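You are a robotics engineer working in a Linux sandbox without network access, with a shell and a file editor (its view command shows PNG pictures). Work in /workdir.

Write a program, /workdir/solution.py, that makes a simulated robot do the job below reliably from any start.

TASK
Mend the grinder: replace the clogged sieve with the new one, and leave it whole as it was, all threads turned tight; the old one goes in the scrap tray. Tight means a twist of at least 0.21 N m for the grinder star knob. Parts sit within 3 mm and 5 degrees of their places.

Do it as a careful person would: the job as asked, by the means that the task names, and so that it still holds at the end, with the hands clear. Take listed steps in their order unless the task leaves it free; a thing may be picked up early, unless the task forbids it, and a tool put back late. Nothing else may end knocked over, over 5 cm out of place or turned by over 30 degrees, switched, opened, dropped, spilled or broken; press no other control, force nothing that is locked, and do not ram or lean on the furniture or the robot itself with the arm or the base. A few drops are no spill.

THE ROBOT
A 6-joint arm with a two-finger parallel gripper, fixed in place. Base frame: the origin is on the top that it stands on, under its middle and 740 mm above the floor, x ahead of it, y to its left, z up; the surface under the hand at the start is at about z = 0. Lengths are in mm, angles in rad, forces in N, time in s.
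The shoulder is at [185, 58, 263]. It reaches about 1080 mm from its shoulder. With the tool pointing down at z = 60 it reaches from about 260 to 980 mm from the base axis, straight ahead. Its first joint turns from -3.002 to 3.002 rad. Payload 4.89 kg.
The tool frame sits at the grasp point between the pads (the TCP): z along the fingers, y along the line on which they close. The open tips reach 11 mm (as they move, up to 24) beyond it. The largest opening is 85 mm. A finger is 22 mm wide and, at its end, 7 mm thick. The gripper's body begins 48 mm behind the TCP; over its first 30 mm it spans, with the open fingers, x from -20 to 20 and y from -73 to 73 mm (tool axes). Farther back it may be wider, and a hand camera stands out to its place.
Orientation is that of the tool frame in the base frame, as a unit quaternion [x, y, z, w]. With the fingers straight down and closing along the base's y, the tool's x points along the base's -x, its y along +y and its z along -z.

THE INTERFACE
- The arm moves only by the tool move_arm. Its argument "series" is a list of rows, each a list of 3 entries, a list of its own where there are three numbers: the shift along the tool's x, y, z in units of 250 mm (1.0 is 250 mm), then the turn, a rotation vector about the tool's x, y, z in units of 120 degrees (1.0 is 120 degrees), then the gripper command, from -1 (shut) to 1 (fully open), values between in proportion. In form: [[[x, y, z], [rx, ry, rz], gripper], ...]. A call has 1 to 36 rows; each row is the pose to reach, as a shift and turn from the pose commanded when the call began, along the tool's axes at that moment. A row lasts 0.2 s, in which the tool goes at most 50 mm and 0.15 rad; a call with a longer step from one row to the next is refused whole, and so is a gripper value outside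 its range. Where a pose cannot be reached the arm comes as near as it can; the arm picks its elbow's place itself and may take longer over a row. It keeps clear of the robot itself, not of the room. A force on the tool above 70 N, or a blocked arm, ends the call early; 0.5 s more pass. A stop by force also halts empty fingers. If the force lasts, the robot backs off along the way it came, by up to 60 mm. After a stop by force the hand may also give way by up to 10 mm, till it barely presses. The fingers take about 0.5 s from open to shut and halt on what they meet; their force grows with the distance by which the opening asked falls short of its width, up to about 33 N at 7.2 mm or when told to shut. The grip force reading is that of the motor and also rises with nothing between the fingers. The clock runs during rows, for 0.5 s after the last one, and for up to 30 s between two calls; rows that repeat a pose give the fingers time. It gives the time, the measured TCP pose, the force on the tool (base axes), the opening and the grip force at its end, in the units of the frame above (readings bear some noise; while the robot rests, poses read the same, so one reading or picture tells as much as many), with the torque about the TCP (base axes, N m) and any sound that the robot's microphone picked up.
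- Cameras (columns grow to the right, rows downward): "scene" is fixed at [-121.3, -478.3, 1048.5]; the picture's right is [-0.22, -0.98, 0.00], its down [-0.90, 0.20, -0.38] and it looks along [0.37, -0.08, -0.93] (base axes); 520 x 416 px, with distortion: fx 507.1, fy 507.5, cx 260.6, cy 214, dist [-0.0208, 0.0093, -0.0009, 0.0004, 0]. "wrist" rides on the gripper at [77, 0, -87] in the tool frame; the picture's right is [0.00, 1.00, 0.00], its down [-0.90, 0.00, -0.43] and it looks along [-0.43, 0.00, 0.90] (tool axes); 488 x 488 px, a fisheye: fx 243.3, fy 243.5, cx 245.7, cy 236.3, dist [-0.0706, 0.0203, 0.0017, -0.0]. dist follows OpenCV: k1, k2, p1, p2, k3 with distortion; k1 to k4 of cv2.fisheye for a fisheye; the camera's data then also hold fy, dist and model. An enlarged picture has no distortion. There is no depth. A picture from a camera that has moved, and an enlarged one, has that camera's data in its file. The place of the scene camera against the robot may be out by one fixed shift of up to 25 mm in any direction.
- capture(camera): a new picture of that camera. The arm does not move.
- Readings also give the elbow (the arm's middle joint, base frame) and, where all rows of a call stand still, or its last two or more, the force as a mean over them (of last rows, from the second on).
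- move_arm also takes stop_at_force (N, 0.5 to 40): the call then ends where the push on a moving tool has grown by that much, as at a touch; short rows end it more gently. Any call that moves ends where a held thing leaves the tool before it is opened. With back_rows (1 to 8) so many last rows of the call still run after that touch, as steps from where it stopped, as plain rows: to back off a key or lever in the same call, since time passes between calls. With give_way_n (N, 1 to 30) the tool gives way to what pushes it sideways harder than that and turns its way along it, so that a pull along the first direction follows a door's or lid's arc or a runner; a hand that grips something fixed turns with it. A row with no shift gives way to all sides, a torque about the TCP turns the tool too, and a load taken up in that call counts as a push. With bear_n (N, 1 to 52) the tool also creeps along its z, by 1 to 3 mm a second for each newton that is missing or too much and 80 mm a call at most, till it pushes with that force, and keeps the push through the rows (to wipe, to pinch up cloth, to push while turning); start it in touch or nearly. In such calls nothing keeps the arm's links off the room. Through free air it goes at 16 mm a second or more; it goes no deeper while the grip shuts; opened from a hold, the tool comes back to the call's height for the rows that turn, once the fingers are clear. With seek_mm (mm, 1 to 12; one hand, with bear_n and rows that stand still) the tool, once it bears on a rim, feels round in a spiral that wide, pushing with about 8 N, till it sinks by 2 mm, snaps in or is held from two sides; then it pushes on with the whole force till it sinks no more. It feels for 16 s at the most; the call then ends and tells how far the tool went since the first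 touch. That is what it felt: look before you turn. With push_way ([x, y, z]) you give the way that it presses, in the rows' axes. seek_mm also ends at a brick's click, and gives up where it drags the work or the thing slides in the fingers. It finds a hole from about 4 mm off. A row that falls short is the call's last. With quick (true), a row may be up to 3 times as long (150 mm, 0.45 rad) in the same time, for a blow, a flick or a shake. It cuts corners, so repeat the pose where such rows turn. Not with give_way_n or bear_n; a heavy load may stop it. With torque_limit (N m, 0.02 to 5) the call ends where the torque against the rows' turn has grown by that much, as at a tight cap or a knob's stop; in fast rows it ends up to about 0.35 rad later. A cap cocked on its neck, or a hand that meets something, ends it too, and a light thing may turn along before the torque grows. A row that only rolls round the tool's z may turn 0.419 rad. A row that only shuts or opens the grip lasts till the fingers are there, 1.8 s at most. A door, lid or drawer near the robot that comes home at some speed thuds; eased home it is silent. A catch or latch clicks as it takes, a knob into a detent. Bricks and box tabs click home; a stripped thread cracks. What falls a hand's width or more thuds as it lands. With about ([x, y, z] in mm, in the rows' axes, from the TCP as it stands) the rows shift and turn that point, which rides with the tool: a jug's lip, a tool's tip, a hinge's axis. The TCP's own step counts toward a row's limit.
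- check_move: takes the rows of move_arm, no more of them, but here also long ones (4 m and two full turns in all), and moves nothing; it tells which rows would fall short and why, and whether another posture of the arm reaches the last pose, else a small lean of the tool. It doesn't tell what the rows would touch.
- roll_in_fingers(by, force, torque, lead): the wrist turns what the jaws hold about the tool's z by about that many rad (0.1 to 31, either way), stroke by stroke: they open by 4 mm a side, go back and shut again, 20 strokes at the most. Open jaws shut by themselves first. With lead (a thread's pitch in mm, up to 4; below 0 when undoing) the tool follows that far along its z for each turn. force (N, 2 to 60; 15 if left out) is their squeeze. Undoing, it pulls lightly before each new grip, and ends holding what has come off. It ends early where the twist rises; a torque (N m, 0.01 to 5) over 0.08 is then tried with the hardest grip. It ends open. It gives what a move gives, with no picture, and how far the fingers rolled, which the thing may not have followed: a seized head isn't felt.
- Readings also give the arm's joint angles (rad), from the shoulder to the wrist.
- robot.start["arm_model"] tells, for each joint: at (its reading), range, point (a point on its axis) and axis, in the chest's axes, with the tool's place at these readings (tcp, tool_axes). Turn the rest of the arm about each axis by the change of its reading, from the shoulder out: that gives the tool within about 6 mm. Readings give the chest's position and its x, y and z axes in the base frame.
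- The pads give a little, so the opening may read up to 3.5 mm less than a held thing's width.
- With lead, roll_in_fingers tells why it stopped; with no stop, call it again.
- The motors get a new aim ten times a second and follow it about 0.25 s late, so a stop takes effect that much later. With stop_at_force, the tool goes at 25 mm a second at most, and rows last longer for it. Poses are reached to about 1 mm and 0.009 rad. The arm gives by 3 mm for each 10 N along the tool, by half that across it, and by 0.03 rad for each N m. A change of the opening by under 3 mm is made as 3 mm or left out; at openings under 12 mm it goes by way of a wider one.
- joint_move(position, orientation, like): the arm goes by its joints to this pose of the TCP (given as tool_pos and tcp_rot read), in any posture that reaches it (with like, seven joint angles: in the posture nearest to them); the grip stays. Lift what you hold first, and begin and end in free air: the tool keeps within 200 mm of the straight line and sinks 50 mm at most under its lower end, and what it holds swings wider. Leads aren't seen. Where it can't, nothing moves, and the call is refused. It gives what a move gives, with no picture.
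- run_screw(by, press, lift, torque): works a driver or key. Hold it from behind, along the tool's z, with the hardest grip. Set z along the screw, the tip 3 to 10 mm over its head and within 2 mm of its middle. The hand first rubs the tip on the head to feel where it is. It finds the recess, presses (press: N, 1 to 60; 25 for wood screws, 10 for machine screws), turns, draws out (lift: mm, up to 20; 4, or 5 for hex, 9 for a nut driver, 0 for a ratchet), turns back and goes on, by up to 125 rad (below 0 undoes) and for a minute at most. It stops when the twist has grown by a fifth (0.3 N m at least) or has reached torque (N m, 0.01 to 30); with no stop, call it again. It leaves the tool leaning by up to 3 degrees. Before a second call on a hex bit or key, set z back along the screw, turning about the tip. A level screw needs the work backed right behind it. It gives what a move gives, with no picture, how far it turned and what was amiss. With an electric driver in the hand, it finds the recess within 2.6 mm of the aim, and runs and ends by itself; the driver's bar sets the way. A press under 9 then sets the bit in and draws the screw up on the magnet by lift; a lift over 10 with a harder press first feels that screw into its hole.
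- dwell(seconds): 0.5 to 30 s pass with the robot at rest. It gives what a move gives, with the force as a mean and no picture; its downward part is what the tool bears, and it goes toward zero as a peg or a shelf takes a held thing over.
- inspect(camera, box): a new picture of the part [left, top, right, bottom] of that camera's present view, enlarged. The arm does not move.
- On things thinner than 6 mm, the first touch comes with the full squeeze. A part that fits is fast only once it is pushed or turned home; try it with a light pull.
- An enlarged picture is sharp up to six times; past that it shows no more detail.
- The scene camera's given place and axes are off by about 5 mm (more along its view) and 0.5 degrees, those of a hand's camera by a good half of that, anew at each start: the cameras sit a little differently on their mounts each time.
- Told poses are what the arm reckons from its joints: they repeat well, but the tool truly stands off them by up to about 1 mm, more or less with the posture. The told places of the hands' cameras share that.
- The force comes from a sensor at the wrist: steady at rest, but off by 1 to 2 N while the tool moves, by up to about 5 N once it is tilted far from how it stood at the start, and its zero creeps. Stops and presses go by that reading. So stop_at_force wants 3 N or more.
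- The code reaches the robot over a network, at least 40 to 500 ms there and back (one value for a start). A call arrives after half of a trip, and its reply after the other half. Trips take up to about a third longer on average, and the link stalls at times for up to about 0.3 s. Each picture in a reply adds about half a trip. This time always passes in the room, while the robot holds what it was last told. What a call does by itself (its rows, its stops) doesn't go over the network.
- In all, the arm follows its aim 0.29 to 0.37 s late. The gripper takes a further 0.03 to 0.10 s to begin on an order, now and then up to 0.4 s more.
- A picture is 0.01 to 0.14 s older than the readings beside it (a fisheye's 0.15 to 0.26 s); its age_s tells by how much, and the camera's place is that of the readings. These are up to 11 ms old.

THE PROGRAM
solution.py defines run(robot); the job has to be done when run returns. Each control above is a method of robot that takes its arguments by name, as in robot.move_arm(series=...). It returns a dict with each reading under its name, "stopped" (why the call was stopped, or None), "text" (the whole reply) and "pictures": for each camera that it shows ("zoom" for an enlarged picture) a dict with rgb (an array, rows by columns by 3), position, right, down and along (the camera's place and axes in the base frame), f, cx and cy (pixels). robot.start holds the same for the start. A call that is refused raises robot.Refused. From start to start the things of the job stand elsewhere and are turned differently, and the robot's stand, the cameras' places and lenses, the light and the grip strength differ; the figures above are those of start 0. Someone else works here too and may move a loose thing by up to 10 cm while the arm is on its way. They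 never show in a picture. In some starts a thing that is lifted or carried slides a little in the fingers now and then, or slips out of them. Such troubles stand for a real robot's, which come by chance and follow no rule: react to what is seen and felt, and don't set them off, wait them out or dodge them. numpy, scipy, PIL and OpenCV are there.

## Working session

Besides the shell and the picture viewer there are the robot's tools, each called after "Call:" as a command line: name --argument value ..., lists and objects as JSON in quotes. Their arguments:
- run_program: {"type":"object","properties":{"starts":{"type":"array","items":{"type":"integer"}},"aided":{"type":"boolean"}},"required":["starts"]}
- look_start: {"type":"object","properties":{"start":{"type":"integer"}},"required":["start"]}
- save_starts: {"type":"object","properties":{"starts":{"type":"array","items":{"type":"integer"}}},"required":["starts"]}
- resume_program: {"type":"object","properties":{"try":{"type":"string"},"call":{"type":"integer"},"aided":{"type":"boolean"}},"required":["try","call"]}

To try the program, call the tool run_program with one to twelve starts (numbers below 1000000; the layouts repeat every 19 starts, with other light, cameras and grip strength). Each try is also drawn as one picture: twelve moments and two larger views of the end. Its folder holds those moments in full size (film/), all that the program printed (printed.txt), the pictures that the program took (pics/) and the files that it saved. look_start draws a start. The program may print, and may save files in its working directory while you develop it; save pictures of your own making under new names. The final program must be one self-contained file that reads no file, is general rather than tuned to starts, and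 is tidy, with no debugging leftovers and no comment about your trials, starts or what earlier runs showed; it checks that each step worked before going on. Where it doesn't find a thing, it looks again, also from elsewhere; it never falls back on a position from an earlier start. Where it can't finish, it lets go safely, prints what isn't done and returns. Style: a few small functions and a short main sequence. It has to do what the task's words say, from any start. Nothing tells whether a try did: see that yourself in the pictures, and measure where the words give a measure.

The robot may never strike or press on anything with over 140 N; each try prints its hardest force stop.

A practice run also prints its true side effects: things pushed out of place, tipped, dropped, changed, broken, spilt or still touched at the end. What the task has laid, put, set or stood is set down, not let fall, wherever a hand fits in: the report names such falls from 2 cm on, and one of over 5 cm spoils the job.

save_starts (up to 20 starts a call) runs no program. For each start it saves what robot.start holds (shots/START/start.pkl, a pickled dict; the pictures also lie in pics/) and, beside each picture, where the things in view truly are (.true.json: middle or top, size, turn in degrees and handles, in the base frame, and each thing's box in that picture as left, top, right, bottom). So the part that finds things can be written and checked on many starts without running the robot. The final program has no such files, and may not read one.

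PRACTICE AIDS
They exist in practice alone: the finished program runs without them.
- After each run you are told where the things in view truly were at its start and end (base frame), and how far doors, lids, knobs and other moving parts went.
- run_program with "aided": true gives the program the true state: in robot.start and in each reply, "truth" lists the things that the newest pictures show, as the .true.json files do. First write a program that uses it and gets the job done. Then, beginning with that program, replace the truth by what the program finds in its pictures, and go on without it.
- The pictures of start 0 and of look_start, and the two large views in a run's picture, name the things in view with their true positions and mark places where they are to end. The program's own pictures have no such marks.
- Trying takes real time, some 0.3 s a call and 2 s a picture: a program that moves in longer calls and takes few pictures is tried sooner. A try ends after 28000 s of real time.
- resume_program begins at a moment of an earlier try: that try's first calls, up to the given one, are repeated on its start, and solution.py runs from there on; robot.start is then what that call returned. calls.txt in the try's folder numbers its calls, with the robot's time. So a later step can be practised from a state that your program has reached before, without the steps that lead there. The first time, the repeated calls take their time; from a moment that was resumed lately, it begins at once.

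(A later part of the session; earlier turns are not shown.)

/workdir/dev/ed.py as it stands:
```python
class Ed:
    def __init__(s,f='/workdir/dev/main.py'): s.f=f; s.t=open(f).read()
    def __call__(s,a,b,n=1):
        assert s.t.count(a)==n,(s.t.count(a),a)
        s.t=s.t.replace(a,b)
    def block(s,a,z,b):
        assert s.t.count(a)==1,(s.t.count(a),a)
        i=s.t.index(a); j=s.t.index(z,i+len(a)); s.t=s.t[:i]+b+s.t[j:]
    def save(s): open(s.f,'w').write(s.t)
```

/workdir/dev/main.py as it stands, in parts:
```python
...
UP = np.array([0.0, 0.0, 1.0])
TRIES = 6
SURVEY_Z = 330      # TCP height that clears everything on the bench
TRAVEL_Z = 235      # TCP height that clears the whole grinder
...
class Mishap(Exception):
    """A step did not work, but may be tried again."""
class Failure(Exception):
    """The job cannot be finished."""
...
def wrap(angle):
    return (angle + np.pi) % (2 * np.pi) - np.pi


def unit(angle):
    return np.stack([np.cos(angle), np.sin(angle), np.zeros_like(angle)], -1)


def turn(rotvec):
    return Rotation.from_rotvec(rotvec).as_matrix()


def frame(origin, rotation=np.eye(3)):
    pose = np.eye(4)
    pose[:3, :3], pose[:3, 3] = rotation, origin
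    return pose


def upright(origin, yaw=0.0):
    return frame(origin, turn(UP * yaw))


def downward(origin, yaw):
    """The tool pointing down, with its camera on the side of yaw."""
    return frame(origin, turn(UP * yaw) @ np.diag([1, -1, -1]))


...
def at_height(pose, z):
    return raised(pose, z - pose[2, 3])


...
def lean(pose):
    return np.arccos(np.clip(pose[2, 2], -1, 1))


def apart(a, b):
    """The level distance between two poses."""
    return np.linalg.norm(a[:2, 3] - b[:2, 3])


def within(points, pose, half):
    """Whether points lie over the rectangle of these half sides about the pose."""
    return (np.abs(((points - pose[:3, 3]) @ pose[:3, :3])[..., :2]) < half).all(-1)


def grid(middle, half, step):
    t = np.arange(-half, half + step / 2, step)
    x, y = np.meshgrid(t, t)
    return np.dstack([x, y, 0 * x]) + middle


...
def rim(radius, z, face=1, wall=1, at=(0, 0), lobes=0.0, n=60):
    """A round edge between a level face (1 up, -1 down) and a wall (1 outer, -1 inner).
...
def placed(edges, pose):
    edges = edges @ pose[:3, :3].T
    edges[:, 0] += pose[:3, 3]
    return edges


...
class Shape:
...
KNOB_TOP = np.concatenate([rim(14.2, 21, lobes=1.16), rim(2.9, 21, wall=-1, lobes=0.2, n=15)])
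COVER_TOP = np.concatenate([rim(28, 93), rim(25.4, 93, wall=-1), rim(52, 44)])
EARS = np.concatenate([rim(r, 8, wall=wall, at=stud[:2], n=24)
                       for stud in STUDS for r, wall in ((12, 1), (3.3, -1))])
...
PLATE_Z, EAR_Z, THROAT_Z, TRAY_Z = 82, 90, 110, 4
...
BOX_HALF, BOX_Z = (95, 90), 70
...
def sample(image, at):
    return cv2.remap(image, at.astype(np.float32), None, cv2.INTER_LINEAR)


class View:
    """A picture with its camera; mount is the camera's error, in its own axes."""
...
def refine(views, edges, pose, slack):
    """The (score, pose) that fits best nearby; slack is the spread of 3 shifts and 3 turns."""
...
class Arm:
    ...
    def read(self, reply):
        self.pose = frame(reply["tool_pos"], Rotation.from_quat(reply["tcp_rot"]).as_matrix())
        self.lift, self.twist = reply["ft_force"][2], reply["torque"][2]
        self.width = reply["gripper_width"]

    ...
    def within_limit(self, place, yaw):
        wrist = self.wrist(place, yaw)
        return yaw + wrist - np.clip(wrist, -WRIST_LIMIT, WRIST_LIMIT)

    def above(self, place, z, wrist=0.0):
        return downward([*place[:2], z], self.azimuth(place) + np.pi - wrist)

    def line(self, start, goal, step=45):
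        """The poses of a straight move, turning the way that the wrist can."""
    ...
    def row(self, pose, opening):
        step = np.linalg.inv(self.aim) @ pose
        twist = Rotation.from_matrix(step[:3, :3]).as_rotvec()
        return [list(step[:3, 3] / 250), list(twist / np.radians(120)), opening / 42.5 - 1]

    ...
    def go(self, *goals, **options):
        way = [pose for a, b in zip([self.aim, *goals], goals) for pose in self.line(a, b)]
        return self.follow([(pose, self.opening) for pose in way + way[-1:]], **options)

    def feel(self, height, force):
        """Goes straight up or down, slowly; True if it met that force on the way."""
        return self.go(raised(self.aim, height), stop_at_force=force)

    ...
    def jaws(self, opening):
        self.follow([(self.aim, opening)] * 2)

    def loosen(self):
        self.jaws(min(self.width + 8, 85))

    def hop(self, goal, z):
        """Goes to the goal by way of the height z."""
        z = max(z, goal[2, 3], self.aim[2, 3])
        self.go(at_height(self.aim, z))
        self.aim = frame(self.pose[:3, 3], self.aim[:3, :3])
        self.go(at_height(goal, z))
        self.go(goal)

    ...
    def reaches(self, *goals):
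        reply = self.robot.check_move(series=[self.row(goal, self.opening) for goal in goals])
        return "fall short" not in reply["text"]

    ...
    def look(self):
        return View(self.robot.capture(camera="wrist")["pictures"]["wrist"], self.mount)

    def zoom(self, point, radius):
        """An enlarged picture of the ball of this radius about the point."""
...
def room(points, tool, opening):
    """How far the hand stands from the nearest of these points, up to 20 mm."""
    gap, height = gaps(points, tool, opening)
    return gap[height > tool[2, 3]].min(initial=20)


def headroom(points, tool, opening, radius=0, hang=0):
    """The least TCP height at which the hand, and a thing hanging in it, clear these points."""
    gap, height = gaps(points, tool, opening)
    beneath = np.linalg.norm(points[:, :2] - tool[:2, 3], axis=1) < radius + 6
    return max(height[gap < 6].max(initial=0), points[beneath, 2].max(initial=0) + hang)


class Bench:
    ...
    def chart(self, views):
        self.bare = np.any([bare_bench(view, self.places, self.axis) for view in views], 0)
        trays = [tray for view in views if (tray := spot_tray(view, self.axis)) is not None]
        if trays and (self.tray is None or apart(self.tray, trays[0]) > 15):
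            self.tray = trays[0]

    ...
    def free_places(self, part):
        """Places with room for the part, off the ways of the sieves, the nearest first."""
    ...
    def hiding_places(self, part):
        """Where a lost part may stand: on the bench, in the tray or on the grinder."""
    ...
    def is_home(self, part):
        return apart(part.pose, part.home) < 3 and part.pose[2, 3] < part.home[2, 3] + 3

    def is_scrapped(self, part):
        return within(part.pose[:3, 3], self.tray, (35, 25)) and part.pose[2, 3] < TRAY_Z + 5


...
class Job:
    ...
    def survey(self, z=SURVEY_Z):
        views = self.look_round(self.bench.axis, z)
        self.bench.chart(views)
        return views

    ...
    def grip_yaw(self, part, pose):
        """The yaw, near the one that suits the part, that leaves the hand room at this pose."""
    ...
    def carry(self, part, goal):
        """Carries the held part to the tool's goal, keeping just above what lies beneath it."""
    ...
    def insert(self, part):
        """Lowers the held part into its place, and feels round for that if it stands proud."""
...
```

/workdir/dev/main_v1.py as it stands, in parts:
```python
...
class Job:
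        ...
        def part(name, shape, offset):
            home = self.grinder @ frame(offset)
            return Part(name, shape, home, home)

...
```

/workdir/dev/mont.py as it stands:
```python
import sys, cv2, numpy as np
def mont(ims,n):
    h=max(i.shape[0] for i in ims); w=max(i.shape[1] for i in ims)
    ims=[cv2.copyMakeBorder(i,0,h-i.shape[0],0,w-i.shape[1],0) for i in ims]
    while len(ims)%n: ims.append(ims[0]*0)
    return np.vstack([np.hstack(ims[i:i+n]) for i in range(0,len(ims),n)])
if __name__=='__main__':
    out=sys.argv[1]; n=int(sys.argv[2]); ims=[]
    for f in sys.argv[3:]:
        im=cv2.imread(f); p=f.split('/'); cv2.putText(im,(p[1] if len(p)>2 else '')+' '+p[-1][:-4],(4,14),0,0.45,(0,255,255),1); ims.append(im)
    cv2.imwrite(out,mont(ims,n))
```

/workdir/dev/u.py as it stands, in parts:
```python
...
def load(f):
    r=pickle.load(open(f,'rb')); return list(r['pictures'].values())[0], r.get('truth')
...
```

Call:
run_program --starts '[3,4,6,9,12,14]' --aided true

```text
start 3: the program ran to its end; ended at 937 s after 366 calls; force stops 0; side effects: none; picture: runs/020_start3/film.png
truly, at the start (base frame, mm): new sieve middle [256.0, -263.0, 17.0], turned 65.0 degrees; feed throat middle [203.0, -510.0, 124.0], turned -90.0 degrees; grinder cover middle [218.0, -510.0, 128.0], turned -90.0 degrees; grinder star knob middle [273.0, -510.0, 101.0], turned -90.0 degrees; grinder star knob middle [168.0, -449.0, 101.0], turned -90.0 degrees; grinder star knob middle [168.0, -571.0, 101.0], turned -90.0 degrees; scrap tray top [198.0, -770.0, 4.0], turned -90.0 degrees; leaflet middle [464.0, -193.0, 133.0], turned -81.0 degrees
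truly, at the end (base frame, mm): new sieve middle [256.0, -263.0, 17.0], turned 65.0 degrees; feed throat middle [203.0, -510.0, 124.0], turned -90.0 degrees; grinder cover middle [218.0, -510.0, 128.0], turned -90.0 degrees; grinder star knob middle [372.0, -477.0, 11.0], turned -178.0 degrees; grinder star knob middle [153.0, -370.0, 11.0], turned -65.0 degrees; grinder star knob middle [254.0, -648.0, 11.0], turned 6.0 degrees; scrap tray top [198.0, -770.0, 4.0], turned -90.0 degrees; scrap tray middle [198.0, -770.0, 14.0], turned -90.0 degrees
933 #364 hunt the cover was not found
Stopped because the cover was not found. Not done: take off the cover; take off the feed throat; scrap the clogged sieve; fit the new sieve; fit the feed throat; fit the cover; fasten the star knob 1; fasten the star knob 2; fasten the star knob 3
end 937.3 calls 366 real 474

start 4: the program ran to its end; ended at 832 s after 348 calls; force stops 0; side effects: none; picture: runs/020_start4/film.png
truly, at the start (base frame, mm): new sieve middle [221.0, -400.0, 17.0], turned 174.0 degrees; grinder cover middle [268.0, -610.0, 128.0], turned -90.0 degrees; grinder star knob middle [323.0, -610.0, 101.0], turned -90.0 degrees; grinder star knob middle [218.0, -549.0, 101.0], turned -90.0 degrees; grinder star knob middle [218.0, -671.0, 101.0], turned -90.0 degrees; scrap tray top [248.0, -870.0, 4.0], turned -90.0 degrees; leaflet middle [535.0, -351.0, 133.0], turned -91.0 degrees
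truly, at the end (base frame, mm): new sieve middle [221.0, -400.0, 17.0], turned 174.0 degrees; feed throat middle [253.0, -610.0, 124.0], turned -90.0 degrees; grinder cover middle [268.0, -610.0, 128.0], turned -90.0 degrees; grinder star knob middle [453.0, -639.0, 11.0], turned -78.0 degrees; grinder star knob middle [183.0, -470.0, 11.0], turned -20.0 degrees; grinder star knob middle [161.0, -779.0, 11.0], turned 64.0 degrees; scrap tray top [248.0, -870.0, 4.0], turned -90.0 degrees; scrap tray middle [248.0, -870.0, 14.0], turned -90.0 degrees
818 #336 survey a pose is out of reach
820 #338 recover a pose is out of reach
823 #340 recover a pose is out of reach
825 #342 recover a pose is out of reach
827 #344 recover a pose is out of reach
829 #346 recover a pose is out of reach
Stopped because a pose is out of reach. Not done: take off the cover; take off the feed throat; scrap the clogged sieve; fit the new sieve; fit the feed throat; fit the cover; fasten the star knob 1; fasten the star knob 2; fasten the star knob 3
end 831.9 calls 348 real 422

start 6: the program ran to its end; ended at 641 s after 275 calls; force stops 0; side effects: none; picture: runs/020_start6/film.png
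truly, at the start (base frame, mm): new sieve middle [234.0, -371.0, 17.0], turned -105.0 degrees; feed throat middle [540.0, -323.0, 124.0], turned -45.0 degrees; grinder cover middle [550.0, -312.0, 128.0], turned -45.0 degrees; grinder star knob middle [589.0, -274.0, 101.0], turned -45.0 degrees; grinder star knob middle [472.0, -305.0, 101.0], turned -45.0 degrees; grinder star knob middle [558.0, -391.0, 101.0], turned -45.0 degrees; scrap tray top [720.0, -510.0, 4.0], turned -45.0 degrees; leaflet middle [521.0, 44.0, 133.0], turned -45.0 degrees
truly, at the end (base frame, mm): new sieve middle [234.0, -371.0, 17.0], turned -105.0 degrees; feed throat middle [540.0, -323.0, 124.0], turned -45.0 degrees; grinder cover middle [550.0, -312.0, 128.0], turned -45.0 degrees; grinder star knob middle [740.0, -274.0, 15.0], turned 55.0 degrees; grinder star knob middle [399.0, -263.0, 11.0], turned -26.0 degrees; grinder star knob middle [558.0, -391.0, 101.0], turned -45.0 degrees; scrap tray top [720.0, -510.0, 4.0], turned -45.0 degrees; leaflet middle [521.0, 44.0, 133.0], turned -45.0 degrees
510 #192 carry stopped in row 31: the held thing left the tool; the command
637 #273 hunt the star knob 2 was not found
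Stopped because the star knob 2 was not found. Not done: take off the star knob 2; take off the star knob 3; take off the cover; take off the feed throat; scrap the clogged sieve; fit the new sieve; fit the feed throat; fit the cover; fasten the star knob 1; fasten the star knob 2; fasten the star knob 3
end 640.6 calls 275 real 238

start 9: the program ran to its end; ended at 2189 s after 827 calls; force stops 0; side effects: none; picture: runs/020_start9/film.png
truly, at the start (base frame, mm): new sieve middle [441.0, -191.0, 17.0], turned 76.0 degrees; grinder cover middle [621.0, -242.0, 128.0], turned -45.0 degrees; grinder star knob middle [660.0, -203.0, 101.0], turned -45.0 degrees; grinder star knob middle [543.0, -234.0, 101.0], turned -45.0 degrees; grinder star knob middle [628.0, -320.0, 101.0], turned -45.0 degrees; scrap tray top [791.0, -440.0, 4.0], turned -45.0 degrees; leaflet middle [476.0, 104.0, 133.0], turned -45.0 degrees
truly, at the end (base frame, mm): feed throat middle [611.0, -252.0, 124.0], turned -45.0 degrees; grinder cover middle [621.0, -242.0, 128.0], turned -45.0 degrees; grinder star knob middle [660.0, -203.0, 100.0], turned 3.0 degrees; grinder star knob middle [543.0, -234.0, 100.0], turned 27.0 degrees; grinder star knob middle [628.0, -320.0, 100.0], turned 35.0 degrees; clogged sieve middle [791.0, -441.0, 21.0], turned -45.0 degrees; scrap tray top [791.0, -440.0, 4.0], turned -45.0 degrees; scrap tray middle [791.0, -440.0, 14.0], turned -45.0 degrees
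The grinder is mended.
end 2189.1 calls 827 real 704

start 12: the program ran to its end; ended at 911 s after 373 calls; force stops 5, the hardest at 70 N; side effects: none; picture: runs/020_start12/film.png
truly, at the start (base frame, mm): new sieve middle [424.0, -346.0, 17.0], turned 0.0 degrees; grinder cover middle [550.0, -242.0, 128.0], turned -45.0 degrees; grinder star knob middle [589.0, -203.0, 101.0], turned -45.0 degrees; grinder star knob middle [472.0, -234.0, 101.0], turned -45.0 degrees; grinder star knob middle [558.0, -320.0, 101.0], turned -45.0 degrees; scrap tray top [720.0, -440.0, 4.0], turned -45.0 degrees; leaflet middle [401.0, 119.0, 133.0], turned -39.0 degrees
truly, at the end (base frame, mm): new sieve middle [424.0, -346.0, 17.0], turned 0.0 degrees; grinder cover middle [550.0, -242.0, 128.0], turned -45.0 degrees; grinder star knob middle [630.0, -72.0, 11.0], turned 79.0 degrees; grinder star knob middle [399.0, -193.0, 11.0], turned 144.0 degrees; grinder star knob middle [846.0, -120.0, 15.0], turned -129.0 degrees; scrap tray top [720.0, -440.0, 4.0], turned -45.0 degrees
805 #305 carry stopped in row 5: the held thing left the tool; the commande
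868 #343 examine stopped in row 9: the force on the tool passed its limit at 
878 #350 examine stopped in row 3: the force on the tool passed its limit at 
888 #357 examine stopped in row 3: the force on the tool passed its limit at 
898 #364 examine stopped in row 3: the force on the tool passed its limit at 
908 #371 examine stopped in row 3: the force on the tool passed its limit at 
Stopped because stopped in row 3: the force on the tool passed its limit at 70 N (the readings are from after the stop); the commanded pose is now the measured one. Not done: take off the star knob 3; take off the cover; take off the feed throat; scrap the clogged sieve; fit the new sieve; fit the feed throat; fit the cover; fasten the star knob 1; fasten the star knob 2; fasten the star knob 3
end 911.4 calls 373 real 342

start 14: the program ran to its end; ended at 1123 s after 382 calls; force stops 0; side effects: none; picture: runs/020_start14/film.png
truly, at the start (base frame, mm): new sieve middle [506.0, -494.0, 17.0], turned 96.0 degrees; feed throat middle [540.0, -252.0, 124.0], turned -45.0 degrees; grinder cover middle [550.0, -242.0, 128.0], turned -45.0 degrees; grinder star knob middle [589.0, -203.0, 101.0], turned -45.0 degrees; grinder star knob middle [472.0, -234.0, 101.0], turned -45.0 degrees; grinder star knob middle [558.0, -320.0, 101.0], turned -45.0 degrees; scrap tray top [720.0, -440.0, 4.0], turned -45.0 degrees; leaflet middle [512.0, 117.0, 133.0], turned -39.0 degrees
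truly, at the end (base frame, mm): new sieve middle [506.0, -494.0, 17.0], turned 96.0 degrees; feed throat middle [540.0, -252.0, 124.0], turned -45.0 degrees; grinder cover middle [550.0, -242.0, 128.0], turned -45.0 degrees; grinder star knob middle [678.0, -122.0, 11.0], turned -84.0 degrees; grinder star knob middle [400.0, -192.0, 11.0], turned -11.0 degrees; grinder star knob middle [677.0, -321.0, 11.0], turned -120.0 degrees; scrap tray top [720.0, -440.0, 4.0], turned -45.0 degrees; scrap tray middle [720.0, -440.0, 14.0], turned -45.0 degrees
1117 #380 hunt the cover was not found
Stopped because the cover was not found. Not done: take off the cover; take off the feed throat; scrap the clogged sieve; fit the new sieve; fit the feed throat; fit the cover; fasten the star knob 1; fasten the star knob 2; fasten the star knob 3
end 1122.4 calls 382 real 527
```

```bash
cd /workdir/runs; for s in 3 4 14; do grep -A7 -m1 "> take_off  cover" 020_start$s/log.txt | cut -c1-170; done; for s in 6 12; do echo; grep -B9 -A1 -m1 "held thing" 020_start$s/log.txt | cut -c1-190; done; grep -B6 -m1 "passed its limit" 020_start12/log.txt | cut -c1-200
```

```text
  729.6 > take_off  cover@<203.1 -509.0 82.0 y-90.1 l0.0>
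  729.6  > locate  cover@<203.1 -509.0 82.0 y-90.1 l0.0>
  729.6   > examine  cover@<203.1 -509.0 82.0 y-90.1 l0.0>
  729.6   = examine  -> False
  729.6   > hunt  cover@<203.1 -509.0 82.0 y-90.1 l0.0>
  729.6    > survey 
  735.4     view 39 truth [(' throat', [203.0, -510.0, 124.0], -90.0, 0), ('r cover', [218.0, -510.0, 128.0], -90.0, 0)]
  742.0     view 40 truth [(' throat', [203.0, -510.0, 124.0], -90.0, 0), ('r cover', [218.0, -510.0, 128.0], -90.0, 0)]
  694.0 > take_off  cover@<253.5 -610.1 82.0 y-90.0 l0.0>
  694.0  > locate  cover@<253.5 -610.1 82.0 y-90.0 l0.0>
  694.0   > examine  cover@<253.5 -610.1 82.0 y-90.0 l0.0>
  694.0   = examine  -> False
  694.0   > hunt  cover@<253.5 -610.1 82.0 y-90.0 l0.0>
  694.0    > survey 
  699.7     view 39 truth [(' throat', [253.0, -610.0, 124.0], -90.0, 0), ('r cover', [268.0, -610.0, 128.0], -90.0, 0)]
  705.9     view 40 truth [(' throat', [253.0, -610.0, 124.0], -90.0, 0), ('r cover', [268.0, -610.0, 128.0], -90.0, 0)]
  861.2 > take_off  cover@<538.8 -253.2 82.0 y-45.0 l0.0>
  861.2  > locate  cover@<538.8 -253.2 82.0 y-45.0 l0.0>
  861.2   > examine  cover@<538.8 -253.2 82.0 y-45.0 l0.0>
  861.2   = examine  -> False
  861.2   > hunt  cover@<538.8 -253.2 82.0 y-45.0 l0.0>
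  861.2    > survey 
  869.0     view 39 truth [(' throat', [540.0, -252.0, 124.0], -45.0, 0), ('r cover', [550.0, -242.0, 128.0], -45.0, 0)]
  877.3     view 40 truth [(' throat', [540.0, -252.0, 124.0], -45.0, 0), ('r cover', [550.0, -242.0, 128.0], -45.0, 0)]

  486.1   > grasp  star knob 2@<588.7 -273.0 97.1 y-83.3 l0.0> 126.64
  490.9    #183 move {'stop_at_force': 8} p[588.1, -272.7, 171.6] F[0.3, 0.0, 0.2] T0.02 w37.2  
  497.0    settle 5 miss [0.4, 0.0, 0.1]
  499.9    #189 move {'stop_at_force': 6} p[588.3, -272.9, 126.9] F[0.6, -0.2, 0.4] T0.02 w37.2  
  499.9    settle 0 miss [0.4, -0.1, -0.3]
  501.3   #190 move  p[589.0, -273.4, 127.0] F[2.4, -1.6, 0.7] T0.02 w29.6  
  502.9   #191 move {'stop_at_force': 20} p[588.2, -272.5, 140.2] F[0.5, 0.0, -0.2] T-0.02 w29.6  
  502.9  > set_down  star knob 2@<588.7 -273.0 97.1 y-83.3 l0.0> <689.2 -202.8 0.0 y-45.2 l0.0> -0.66
  502.9   > carry  star knob 2@<588.7 -273.0 97.1 y-83.3 l0.0> <688.8 -203.1 29.9 y-37.7 l0.1>
  510.0    #192 move  p[661.3, -222.8, 248.2] F[0.2, 0.3, 0.1] T0.00 w0.0 stopped in row 31: the held thing left the tool; the command ['heard: thud']
  510.0   ! carry Mishap: stopped in row 31: the held thing left the tool; the commanded pose is now the measured one

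  781.1   > grasp  star knob 3@<557.4 -321.0 96.6 y-80.8 l0.0> 126.06
  784.5    #296 move {'stop_at_force': 8} p[557.2, -321.3, 171.7] F[-1.8, -0.4, -0.5] T0.00 w37.2  
  784.5    settle 0 miss [0.2, 0.3, -0.6]
  787.4    #297 move {'stop_at_force': 6} p[557.1, -321.5, 126.9] F[-0.8, -0.3, 0.3] T0.02 w37.2  
  792.6    settle 4 miss [-0.2, 0.4, 0.2]
  794.1   #302 move  p[557.6, -321.5, 126.0] F[-1.2, -1.4, 0.8] T0.01 w30.8  
  795.8   #303 move {'stop_at_force': 20} p[557.6, -321.2, 140.4] F[-1.2, -0.9, 0.8] T-0.02 w30.8  
  795.8  > set_down  star knob 3@<557.4 -321.0 96.6 y-80.8 l0.0> <679.6 -323.0 0.0 y-45.1 l0.0> 5.75
  795.8   > carry  star knob 3@<557.4 -321.0 96.6 y-80.8 l0.0> <680.1 -323.2 29.4 y-30.5 l0.4>
  805.8    #305 move  p[638.7, -322.7, 108.3] F[-0.5, -0.8, 0.7] T0.01 w0.0 stopped in row 5: the held thing left the tool; the commande ['heard: thud']
  805.8   ! carry Mishap: stopped in row 5: the held thing left the tool; the commanded pose is now the measured one
  858.2    > examine  star knob 3@<476.6 -28.0 0.0 y69.7 l0.0>
  863.5     view 44 truth [('ar knob', [630.0, -72.0, 11.0], 79.0, 0), ('ar knob', [399.0, -193.0, 11.0], 144.0, 0)]
  863.5     = search [v44] -> [[0.27 <484.6 -28.8 0.0 y99.7 l0.0>]]
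  863.5     = refine [v44] -> [0.22 <485.1 -28.6 0.0 y98.5 l0.0>]
  863.5    = examine  -> False
  863.5    > examine  star knob 3@<797.6 65.0 0.0 y69.7 l0.0>
  868.4     #343 move  p[782.1, 60.6, 319.4] F[-5.9, -2.6, 0.0] T0.17 w85.1 stopped in row 9: the force on the tool passed its limit at  
```

```bash
cd /workdir/dev; python3 - <<'EOF'
import pickle,numpy as np
st=pickle.load(open('/workdir/shots/0/start.pkl','rb'))
m=st['arm_model']
for k in m: print(k,np.round(m[k],2).tolist())
import sys; sys.path.insert(0,'.')
from mont import mont
import cv2,glob
print(sorted(glob.glob('/workdir/runs/020_start12/film/*'))[-4:])
EOF
```

```text
at [-1.14, -0.17, 0.0, 2.04, 1.87, 1.57, -1.14]
range [[-2.97, 2.97], [-1.66, 1.95], [0.0, 0.0], [0.03, 2.86], [-1.15, 4.76], [-2.97, 2.97], [-3.05, 3.05]]
point [[60.0, 0.0, 0.0], [185.3, 57.8, 0.0], [185.3, 57.8, 0.0], [36.4, 67.8, 419.0], [193.1, -271.9, 301.8], [308.4, -218.7, 301.8], [350.3, -309.6, 201.9]]
axis [[0.0, 0.0, 1.0], [0.91, 0.42, 0.0], [0.0, 0.0, 0.0], [0.91, 0.42, 0.0], [-0.91, -0.42, 0.0], [-0.42, 0.91, -0.0], [-0.0, -0.0, -1.0]]Traceback (most recent call last):
  File "<stdin>", line 4, in <module>
    return _wrapfunc(a, 'round', decimals=decimals, out=out)
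    return _wrapit(obj, method, *args, **kwds)
    result = getattr(arr, method)(*args, **kwds)
numpy._core._exceptions._UFuncOutputCastingError: Cannot cast ufunc 'multiply' output from dtype('float64') to dtype('bool') with casting rule 'same_kind'
```

View /workdir/runs/020_start12/film.png

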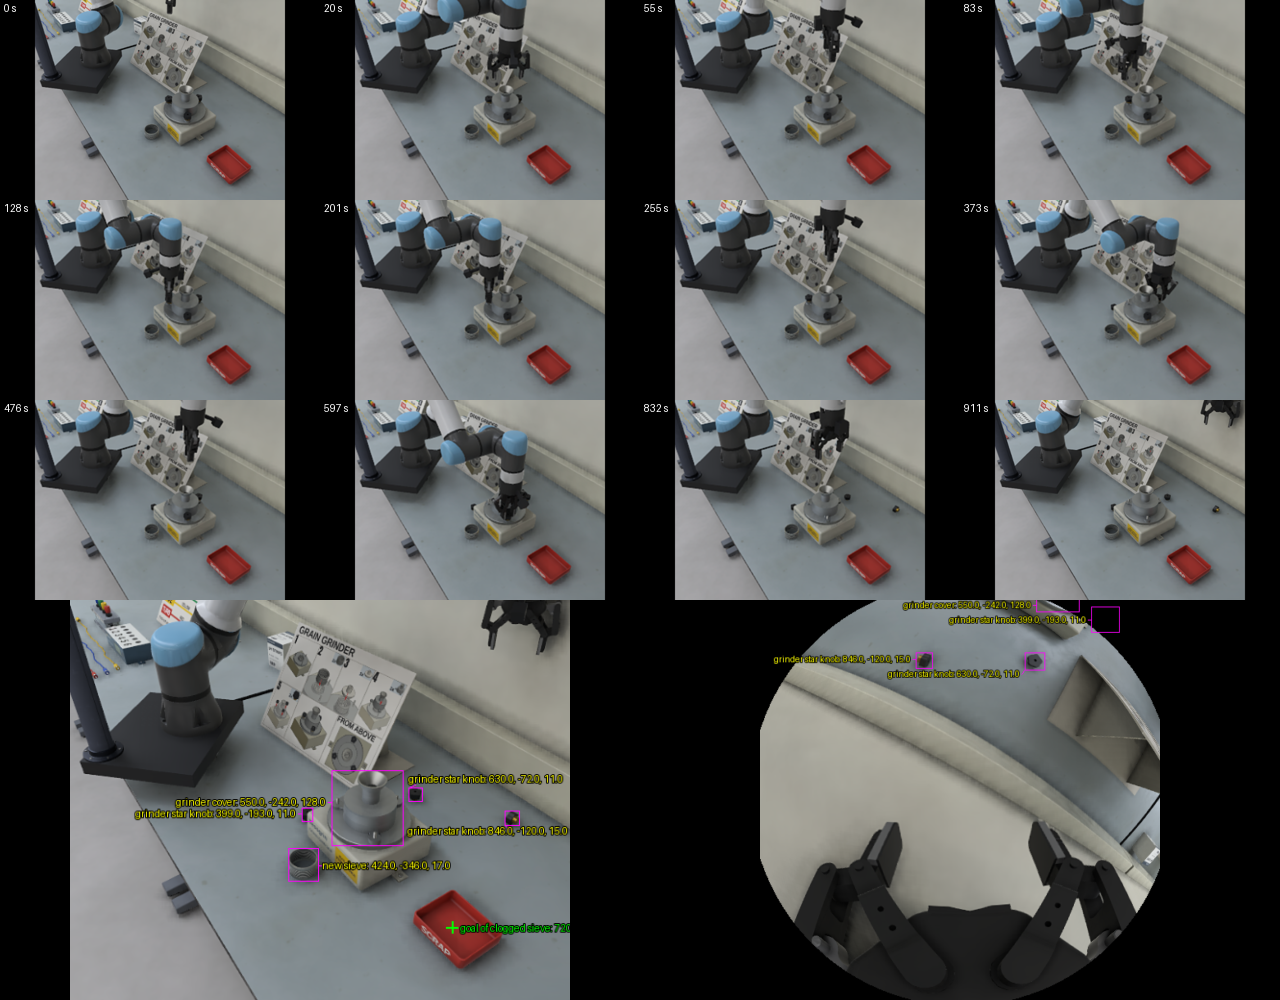

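```bash
cd /workdir/dev; python3 - <<'EOF'
from ed import Ed
e=Ed()
# ---- geometry and shapes
e('''def heading(pose):''','''def leaning(toward, angle):
    """The turn that leans the vertical by this angle toward this direction."""
    return turn(angle * unit(toward + np.pi / 2))


def heading(pose):''')
e('''    fold: int = 0   # its symmetry; 0 for a round part
''','''    waist: tuple    # height and width at which it is taken when it lies toppled
    fold: int = 0   # its symmetry; 0 for a round part
    under: np.ndarray = None    # the edges that show only when it lies toppled
''')
e.block('KNOB = Shape(','PLATE_Z, EAR_Z','''KNOB = Shape(np.concatenate([KNOB_TOP, rim(14.2, 8, face=-1, lobes=1.16)]), rim(8, 0, face=-1, n=30),
             radius=16, height=21, grip=29.5, width=30, socket=6, match=0.58, waist=(14.5, 30), fold=5)
COVER = Shape(np.concatenate([COVER_TOP, EARS]), rim(52, 0, face=-1),
              radius=82, height=93, grip=90, width=55.5, socket=20, match=0.3, waist=(90, 55.5), fold=3)
THROAT = Shape(np.concatenate([rim(29, 10), rim(29, 6, face=-1), rim(6.9, 28, wall=-1, n=40)]),
               rim(25, 0, face=-1),
               radius=29, height=28, grip=36.5, width=21.5, socket=6, match=0.75, waist=(8, 58))
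SIEVE = Shape(np.concatenate([rim(28.4, 34), rim(26.1, 34, wall=-1), SIEVE_FOOT[::3]]),
              np.concatenate([SIEVE_FOOT[1::3], SIEVE_FOOT[2::3]]),
              radius=29, height=34, grip=35, width=57.5, socket=26, match=0.58, waist=(17, 57))
''')
e('''    under: np.ndarray = None    # the edges that show only when it lies toppled
''','')
e('''    edges: np.ndarray
    radius: float''','''    edges: np.ndarray
    under: np.ndarray   # more edges, which show when it lies toppled
    radius: float''')
e('''KNOB = Shape(''','''SIEVE_FOOT = np.concatenate([rim(28.4, 0, face=-1), rim(26.1, 0, face=-1, wall=-1)])
KNOB = Shape(''')
e('''    yaw: float = 0.0            # how the hand best stands to it
''','''    yaw: float = 0.0            # how the hand best stands to it

    def point(self, height):
        """The point of its axis at this height above its underside."""
        return self.pose[:3] @ [0, 0, height, 1]
''')
# ---- seeing
e('''    def pixel(self, points):''','''    def shrunk(self, scale):
        c = self.camera
        small = View({**c, "rgb": cv2.resize(c["rgb"], None, fx=scale, fy=scale, interpolation=cv2.INTER_AREA),
                      "f": c["f"] * scale, "fy": c.get("fy", c["f"]) * scale,
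                      "cx": (c["cx"] + 0.5) * scale - 0.5, "cy": (c["cy"] + 0.5) * scale - 0.5})
        small.eye, small.axes = self.eye, self.axes
        return small

    def pixel(self, points):''')
e('''def refine(views, edges, pose, slack):''','''def refine(views, edges, pose, slack, coarseness=1.0):''')
e('''    for reach in (2.0, 1.4, 1.0, 0.7, 0.6):''','''    for reach in coarseness * np.array([2.0, 1.4, 1.0, 0.7, 0.6]):''')
e('''def spot_grinder(view, places):''','''def spot_lying(views, shape, middle, heights, yaw):
    """The (score, pose) of a part that lies any way up, with its middle near here at these heights."""
    step, centred = 1.2 + shape.radius / 14, frame(-UP * shape.height / 2)
    edges = placed(np.concatenate([shape.edges, shape.under]), centred)
    coarse = [view.shrunk(1.6 / step * np.linalg.norm(middle - view.eye) / view.camera["f"]) for view in views]
    places = np.array([grid([*middle[:2], z], 6 * step, step) for z in np.arange(*heights, 1.5 * step)])
    tilts = [leaning(2.4 * i, np.arccos(1 - i / 80)) @ turn(UP * yaw) for i in range(161)]
    guesses = [search(coarse, edges[::4], places, [tilt])[0] for tilt in tilts]
    fits, slack = [], np.array([3, 3, 3, 0.15, 0.15, 0.15])
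    for _, pose in sorted(guesses, key=lambda match: -match[0])[:16]:
        _, pose = refine(coarse, edges, pose, slack, step)
        _, pose = search(views, edges, pose[:3, 3], shape.turns(pose, 12))[0]
        fits.append(refine(views, edges, pose, slack))
    score, pose = max(fits, key=lambda match: match[0])
    return score, pose @ centred


def spot_changes(before, after, places, size, count):
    """The few places that look most changed between two sets of views from the same poses."""
    change = 0
    for old, new in zip(before, after):
        differs = np.abs(new.tone - old.tone).max(2) - 1.5 * np.minimum(old.steepness, new.steepness)
        differs = cv2.GaussianBlur(np.clip(differs - 0.05, 0, 0.2), (0, 0), size / 3)
        change += np.sqrt(sample(differs, new.pixel(places)))
    return [places.reshape(-1, 3)[i] for i in peaks(change.ravel(), places.reshape(-1, 3), 2 * size, count)]


def spot_grinder(view, places):''')
e('''    best, found = scores.max(0), []
    for _ in range(count):
        i = best.argmax()
        found.append((best[i], frame(places[i], turns[scores[:, i].argmax()])))
        best[np.linalg.norm(places - places[i], axis=1) < 15] = -1
    return found
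''','''    return [(scores[:, i].max(), frame(places[i], turns[scores[:, i].argmax()]))
            for i in peaks(scores.max(0), places, 15, count)]
''')
e('''def search(views''','''def peaks(scores, places, spacing, count):
    """The indices of the best few places that lie this far apart."""
    for _ in range(count):
        best = scores.argmax()
        yield best
        scores = np.where(np.linalg.norm((places - places[best])[:, :2], axis=1) < spacing, -1, scores)


def search(views''')
e('''    peaks = inner * (inner > strength[:, :-2]) * (inner >= strength[:, 2:])
    pick = np.arange(len(at)), np.argmax(np.sqrt(peaks) * np.exp(-steps[1:-1] ** 2), 1)''','''    crests = inner * (inner > strength[:, :-2]) * (inner >= strength[:, 2:])
    pick = np.arange(len(at)), np.argmax(np.sqrt(crests) * np.exp(-steps[1:-1] ** 2), 1)''')
e('weight = peaks[pick] ** 2 / (peaks[pick] ** 2','weight = crests[pick] ** 2 / (crests[pick] ** 2')
e('''        change += np.sqrt(sample(differs, new.pixel(places)))
    return [places.reshape(-1, 3)[i] for i in peaks(change.ravel(), places.reshape(-1, 3), 2 * size, count)]''',
'''        change += np.sqrt(map_coordinates(differs, new.pixel(places).T[::-1], order=1))
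    return [places[i] for i in peaks(change, places, 2 * size, count) if change[i] > 0.2]''')
e('from scipy.optimize','from scipy.ndimage import map_coordinates\nfrom scipy.optimize')
# ---- arm
e.block('    def reaches(self','    def look(self)','''    def reaches(self, *goals):
        way = [pose for a, b in zip([self.aim, *goals], goals) for pose in self.line(a, b, 200, 1.0)]
        reply = self.robot.check_move(series=[self.row(pose, self.opening) for pose in way[:36]])
        return "fall short" not in reply["text"]

    def transit(self, goal):
        """Goes to a pose high above the bench, by the joints where a straight line is barred."""
        z = max(goal[2, 3], self.aim[2, 3])
        if not self.reaches(*self.line(at_height(self.aim, z), at_height(goal, z), 60, 0.3)):
            self.go(at_height(self.aim, z))
            quaternion = Rotation.from_matrix(goal[:3, :3]).as_quat()
            self.read(self.robot.joint_move(position=[*goal[:2, 3], z + 70], orientation=list(quaternion)))
            self.aim = self.pose
        self.hop(goal, z)

''')
e('def line(self, start, goal, step=45):','def line(self, start, goal, step=45, arc=0.14):')
e('np.linalg.norm(rest)) / 0.14))','np.linalg.norm(rest)) / arc))')
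# ---- bench
e('''        self.grinder = self.axis = self.tray = self.places = self.bare = None
''','''        self.grinder = self.axis = self.tray = self.places = self.bare = self.views = None
''')
e('''    def chart(self, views):
''','''    def chart(self, views):
        self.views = views
''')
e('''        height = np.minimum(7 * np.sqrt(stats[patch, cv2.CC_STAT_AREA]), SURVEY_Z - 50)
''','''        height = np.minimum(7 * np.sqrt(stats[patch, cv2.CC_STAT_AREA]),
                            2.5 * (np.linalg.norm(self.places - self.axis, axis=2) - 110))
''')
e('''an unknown thing is taken to be taller than it is wide."""''','''what is unknown is taken as tall if it is large and far out."""''')
e('''    def free_places(self, part):
        """Places with room for the part, off the ways of the sieves, the nearest first."""''','''    def free_places(self, part, near):
        """Places with room for the part, off the ways of the sieves, the nearest first."""''')
e('''        cost = np.linalg.norm(places - part.home[:3, 3], axis=1)
        return places[np.argsort(cost)]''','''        return places[np.argsort(np.linalg.norm(places - near[:3, 3], axis=1))]''')
e('''        return apart(part.pose, part.home) < 3 and part.pose[2, 3] < part.home[2, 3] + 3''',
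'''        return apart(part.pose, part.home) < 3 and part.pose[2, 3] < part.home[2, 3] + 3 and lean(part.pose) < 0.1''')
e('''        return within(part.pose[:3, 3], self.tray, (35, 25)) and part.pose[2, 3] < TRAY_Z + 5''',
'''        middle = part.point(part.shape.height / 2)
        return within(middle, self.tray, (42, 32)) and middle[2] < TRAY_Z + part.shape.radius + 2''')
# ---- job
e('''        self.held = self.hold = None    # the part in the fingers and its pose in the tool frame
''','''        self.held = self.hold = None    # the part in the fingers and its pose in the tool frame
        self.before = []                # the survey from before the last part was picked up
''')
e.block('    def look_round(self','    # Choosing grips','''    def survey(self):
        """Looks round from above the grinder and charts the bench."""
        arm, views = self.arm, {}
        for wrist in np.copysign(2.1, arm.wrist(arm.aim[:3, 3], heading(arm.aim))) * np.array([1, 0, -1]):
            arm.hop(arm.above(self.bench.axis, SURVEY_Z, wrist), SURVEY_Z)
            views[wrist] = arm.look()
        self.bench.chart([views[wrist] for wrist in sorted(views)])

    def hover(self, goal):
        """Goes to this pose, or above what stands there; False if the way is barred."""
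        arm, obstacles = self.arm, self.bench.obstacles()
        way = arm.line(arm.aim, goal, 10)
        clear = [headroom(obstacles, pose, arm.opening) + 15 for pose in way]
        goal = at_height(goal, max(goal[2, 3], clear[-1]))
        z = max(*clear, arm.aim[2, 3], goal[2, 3], TRAVEL_Z if len(way) > 6 else 0)
        if z > SURVEY_Z + 20 or not arm.reaches(at_height(arm.aim, z), at_height(goal, z), goal):
            return False
        arm.hop(goal, z)
        return True

    def look_round(self, place, z, look):
        """Pictures from all sides that the hand gets to, above a place."""
        return [look() for wrist in (2.1, 0, -2.1) if self.hover(self.arm.above(place, z, wrist))]

    def examine(self, part):
        """Looks closely where the part last stood; True if it is there, with its pose renewed."""
        shape, place = part.shape, part.pose[:3, 3]
        if lean(part.pose) > 0.1 or not self.hover(
                downward(place + UP * (shape.grip + 60), self.grip_yaw(part, part.pose))):
            return False
        view = self.arm.zoom(place + UP * shape.height * 0.6, shape.radius + 28)
        turns = shape.turns(part.pose, 12 if shape is KNOB else 24)
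        _, pose = search([view], shape.edges[::2], grid(place, 12, 0.8), turns)[0]
        score, pose = refine([view], shape.edges, pose, np.array([2, 2, 1, 0, 0, 0.1 * bool(shape.fold)]))
        if score < shape.match:
            return False
        part.pose = pose
        return True

    def scrutinize(self, part, middle, yaw):
        """Looks at a place from all sides; True if the part lies there, any way up."""
        shape = part.shape
        views = self.look_round(middle, middle[2] + shape.height + 90,
                                lambda: self.arm.zoom(middle, 1.4 * shape.radius + 25))
        if len(views) < 2:
            return False
        low, span = (BOX_Z, 50) if within(middle, self.bench.grinder, BOX_HALF) else (0, shape.radius / 2 + 6)
        score, pose = spot_lying(views, shape, middle, low + shape.height / 2 + np.array([-1, span]), yaw)
        if score < 0.6 * shape.match or not self.bench.vacant(part, pose[:3, 3]):
            return False
        part.pose = pose if lean(pose) > 0.1 else upright(pose[:3, 3], heading(pose))
        return lean(pose) > 0.1 or self.examine(part)

    def lookouts(self, last):
        """Sets of views in which to search: from above the grinder, the last place and the bench around."""
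        yield self.bench.views
        for place in (last, *(self.bench.axis + 250 * unit(np.arange(6) * np.pi / 3))):
            yield self.look_round(place, SURVEY_Z, self.arm.look)

    def hunt(self, part):
        """Searches for a part that is not where it was last seen."""
        bench, shape, last = self.bench, part.shape, part.pose
        self.survey()
        places, half = bench.hiding_places(part), UP * shape.height / 2
        leads = spot_changes(self.before, bench.views, places + half, shape.radius, 3) if self.before else []
        for middle in leads + [part.point(half[2])] * bool(leads):
            if self.scrutinize(part, middle, heading(last)):
                return
        turns = shape.turns(upright(0, heading(last)), 4 if shape is KNOB else 12)
        for views in filter(None, self.lookouts(last[:3, 3])):
            for score, pose in search(views, shape.edges[::3], places, turns, 3):
                part.pose = pose
                if score > 0.25 and self.examine(part):
                    return
            part.pose = last
        raise Failure(f"the {part.name} was not found")

    def locate(self, part):
        if not self.examine(part):
            self.hunt(part)

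''')
e('''        others = cKDTree([other.pose[:3, 3] for other in self.parts if other is not part])
        found = np.concatenate(found)
        return found[others.query(found)[0] > 22]
''','''        found = np.concatenate(found)
        return found[self.vacant(part, found)]

    def vacant(self, part, places):
        """Whether no other part is known to stand at these places."""
        return cKDTree([other.pose[:3, 3] for other in self.parts if other is not part]).query(places)[0] > 22
''')
e('''        yaws = [arm.within_limit(place, part.yaw + a) for a in np.radians(np.arange(-180, 180, 10))]
        return max(yaws, key=lambda yaw: room(near, downward(place, yaw), part.shape.width + 17)
                   - 3 * abs(wrap(yaw - part.yaw)))
''','''        yaws = [arm.within_limit(place, part.yaw + a) for a in np.radians(np.arange(-180, 180, 10))]
        usual = arm.wrist(part.home[:3, 3], self.grip_yaw(part, part.home))
        return max(yaws, key=lambda yaw: room(near, downward(place, yaw), part.shape.width + 17)
                   - 2 * abs(wrap(yaw - part.yaw)) - abs(arm.wrist(place, yaw) - usual))
''')
e('self.bench.free_places(part), self.bench.obstacles(part)','self.bench.free_places(part, part.home), self.bench.obstacles(part)')
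e('''            if room(obstacles, tool, part.shape.width + 17) > 12 and self.arm.reaches(
                    raised(tool, 200), *[frame(35 * unit(a)) @ tool for a in np.arange(6) * np.pi / 3]):''',
'''            if room(obstacles, tool, part.shape.width + 17) > 12 and self.arm.reaches(
                    at_height(tool, TRAVEL_Z), *[frame(35 * unit(a)) @ tool for a in np.arange(6) * np.pi / 3]):''')
e('''        self.held, self.hold = part, np.linalg.inv(arm.pose) @ part.pose
''','''        self.held, self.hold, self.before = part, np.linalg.inv(arm.pose) @ part.pose, self.bench.views
''')
e('''    def recover(self):''','''    def has_swing_room(self, place, yaw, obstacles):
        """Whether the hand, with its camera toward yaw, may lean both ways above this place."""
        arm = self.arm
        along, across, z = ((obstacles - place * [1, 1, 0]) @ turn(UP * yaw)).T
        barred = (np.abs(across) < 70) & (np.abs(along) < 150) & (z > np.abs(along) / 2 - 35)
        barred |= (np.hypot(along + 210, across) < 150) & (z > 80)
        tool = downward([*place[:2], 30], yaw)
        return abs(arm.wrist(place, yaw)) < 1.5 and not barred.any() and arm.reaches(
            raised(tool, 200), tilted(tool, -0.55), tilted(tool, 1.05), raised(tilted(tool, 1.05), 60))

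    def righting_place(self, part):
        """A (place, yaw) near the part at which the hand has the room to stand it up."""
        places, obstacles = self.bench.free_places(part, part.pose), self.bench.obstacles(part)
        while len(places):
            for wrist in (0.5, -0.5, 0.95, -0.95, 1.4, -1.4):
                yaw = heading(self.arm.above(places[0], 0, wrist))
                if self.has_swing_room(places[0], yaw, obstacles):
                    return places[0], yaw
            places = places[np.linalg.norm(places - places[0], axis=1) > 30]
        raise Failure(f"there is no room to stand the {part.name} up")

    def toppled_grip(self, part):
        """The (tool pose, width) that takes a toppled part, with the camera toward its top if there is room."""
        arm, shape, obstacles = self.arm, part.shape, self.bench.obstacles(part)
        tilt, top = lean(part.pose), np.arctan2(part.pose[1, 2], part.pose[0, 2])
        waist, width = part.point(shape.waist[0]), shape.waist[1]
        if tilt < 0.6:
            tool = downward(part.point(shape.grip), self.grip_yaw(part, upright(part.pose[:3, 3])))
            return frame(tool[:3, 3], leaning(top, tilt) @ tool[:3, :3]), shape.width
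        yaws = top + np.arange(0, 2 * np.pi, np.pi / (8 if tilt > 2.9 else 1))
        tools = [downward(waist + UP * 16, arm.within_limit(waist, yaw)) for yaw in yaws]
        for tool in tools[:1] if tilt <= 2.9 else tools:
            if self.has_swing_room(waist, heading(tool), obstacles):
                return tilted(tool, -0.52, 16), width
        return max(tools, key=lambda tool: min(room(obstacles, tool, width + 17), 5)), width

    def tip(self, part):
        """Takes a toppled part to where there is room and puts it down turned toward upright."""
        arm = self.arm
        grip, width = self.toppled_grip(part)
        place, yaw = self.righting_place(part)
        start = grip @ frame([0, 0, -60])
        if not self.hover(downward(start[:3, 3], heading(start))):
            raise Mishap(f"the {part.name} is out of reach")
        arm.jaws(min(width + 17, 85))
        if arm.go(start, stop_at_force=8) or arm.go(grip, stop_at_force=6):
            raise Mishap(f"the fingers met something above the {part.name}")
        arm.jaws(0)
        if abs(arm.width - width) > 5:
            raise Mishap(f"the {part.name} is not in the fingers")
        self.held, self.hold = part, np.linalg.inv(arm.pose) @ part.pose
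        arm.feel(30, 20)
        arm.go(downward(arm.aim[:3, 3], heading(arm.aim)))
        top = (arm.aim @ self.hold)[:3, 2] @ turn(UP * heading(arm.aim))
        angle = min(np.arctan2(top[0], top[2]), 1.05) if top[2] > -0.8 else 1.05
        if angle < -0.6:
            yaw, angle = yaw + np.pi, 0
        goal = tilted(downward(place, yaw), angle, 16)
        lowest = placed(part.shape.edges, goal @ self.hold)[:, 0, 2].min()
        goal = raised(goal, -min(lowest - 8, -30))
        self.carry(part, downward(goal[:3, 3] + UP * 20, yaw), part.shape.radius + 25)
        arm.go(raised(goal, 20))
        arm.feel(-60, 4)
        part.pose = arm.pose @ self.hold
        part.pose = upright(part.pose[:3, 3] * [1, 1, 0], heading(part.pose))
        arm.loosen()
        self.held = None
        arm.go(arm.aim @ frame([0, 0, -50]))
        arm.go(downward(arm.aim[:3, 3] + UP * 60, yaw))

    def stand_up(self, part):
        """Makes sure that the part, which has just been located, stands upright."""
        for _ in range(TRIES):
            if lean(part.pose) < 0.1:
                return
            self.tip(part)
            self.locate(part)
        raise Mishap(f"the {part.name} does not stand up")

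    def recover(self):''')
e('''def raised(pose, height):''','''def tilted(tool, angle, beyond=0.0):
    """The tool leant back from its camera's side, about a point that far beyond the TCP."""
    return tool @ frame([0, 0, beyond], turn([0, angle, 0])) @ frame([0, 0, -beyond])


def raised(pose, height):''')
e('''    def carry(self, part, goal):''','''    def carry(self, part, goal, hang=0):''')
e('''part.shape.radius, self.hold[2, 3])
                         for pose in way])''','''part.shape.radius, max(hang, self.hold[2, 3]))
                         for pose in way])''')
e('''        if part.pose[2, 3] > BOX_Z / 2:
            self.survey()''','''        self.stand_up(part)
        if part.pose[2, 3] > BOX_Z / 2:
            self.survey()''')
e('''        if bench.tray is None:
            self.survey(SURVEY_Z + 100)
''','')
e('''        if not bench.is_scrapped(part):
''','''        if not bench.is_scrapped(part):
            self.stand_up(part)
''')
e('''        if not bench.is_home(part):
''','''        if not bench.is_home(part):
            self.stand_up(part)
''')
e('''        arm.feel(50, 20)
        arm.jaws(85)''','''        if arm.pose[2, 3] < TRAVEL_Z:
            arm.feel(50, 20)
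        arm.jaws(85)''')
e.save()
import main as M, numpy as np
t=M.tilted(M.downward([0,0,0],0),1.05); print(t.round(2))
EOF
```

```text
[[ 0.5   0.    0.87  0.  ]
 [ 0.   -1.    0.    0.  ]
 [ 0.87  0.   -0.5   0.  ]
 [ 0.    0.    0.    1.  ]]
```

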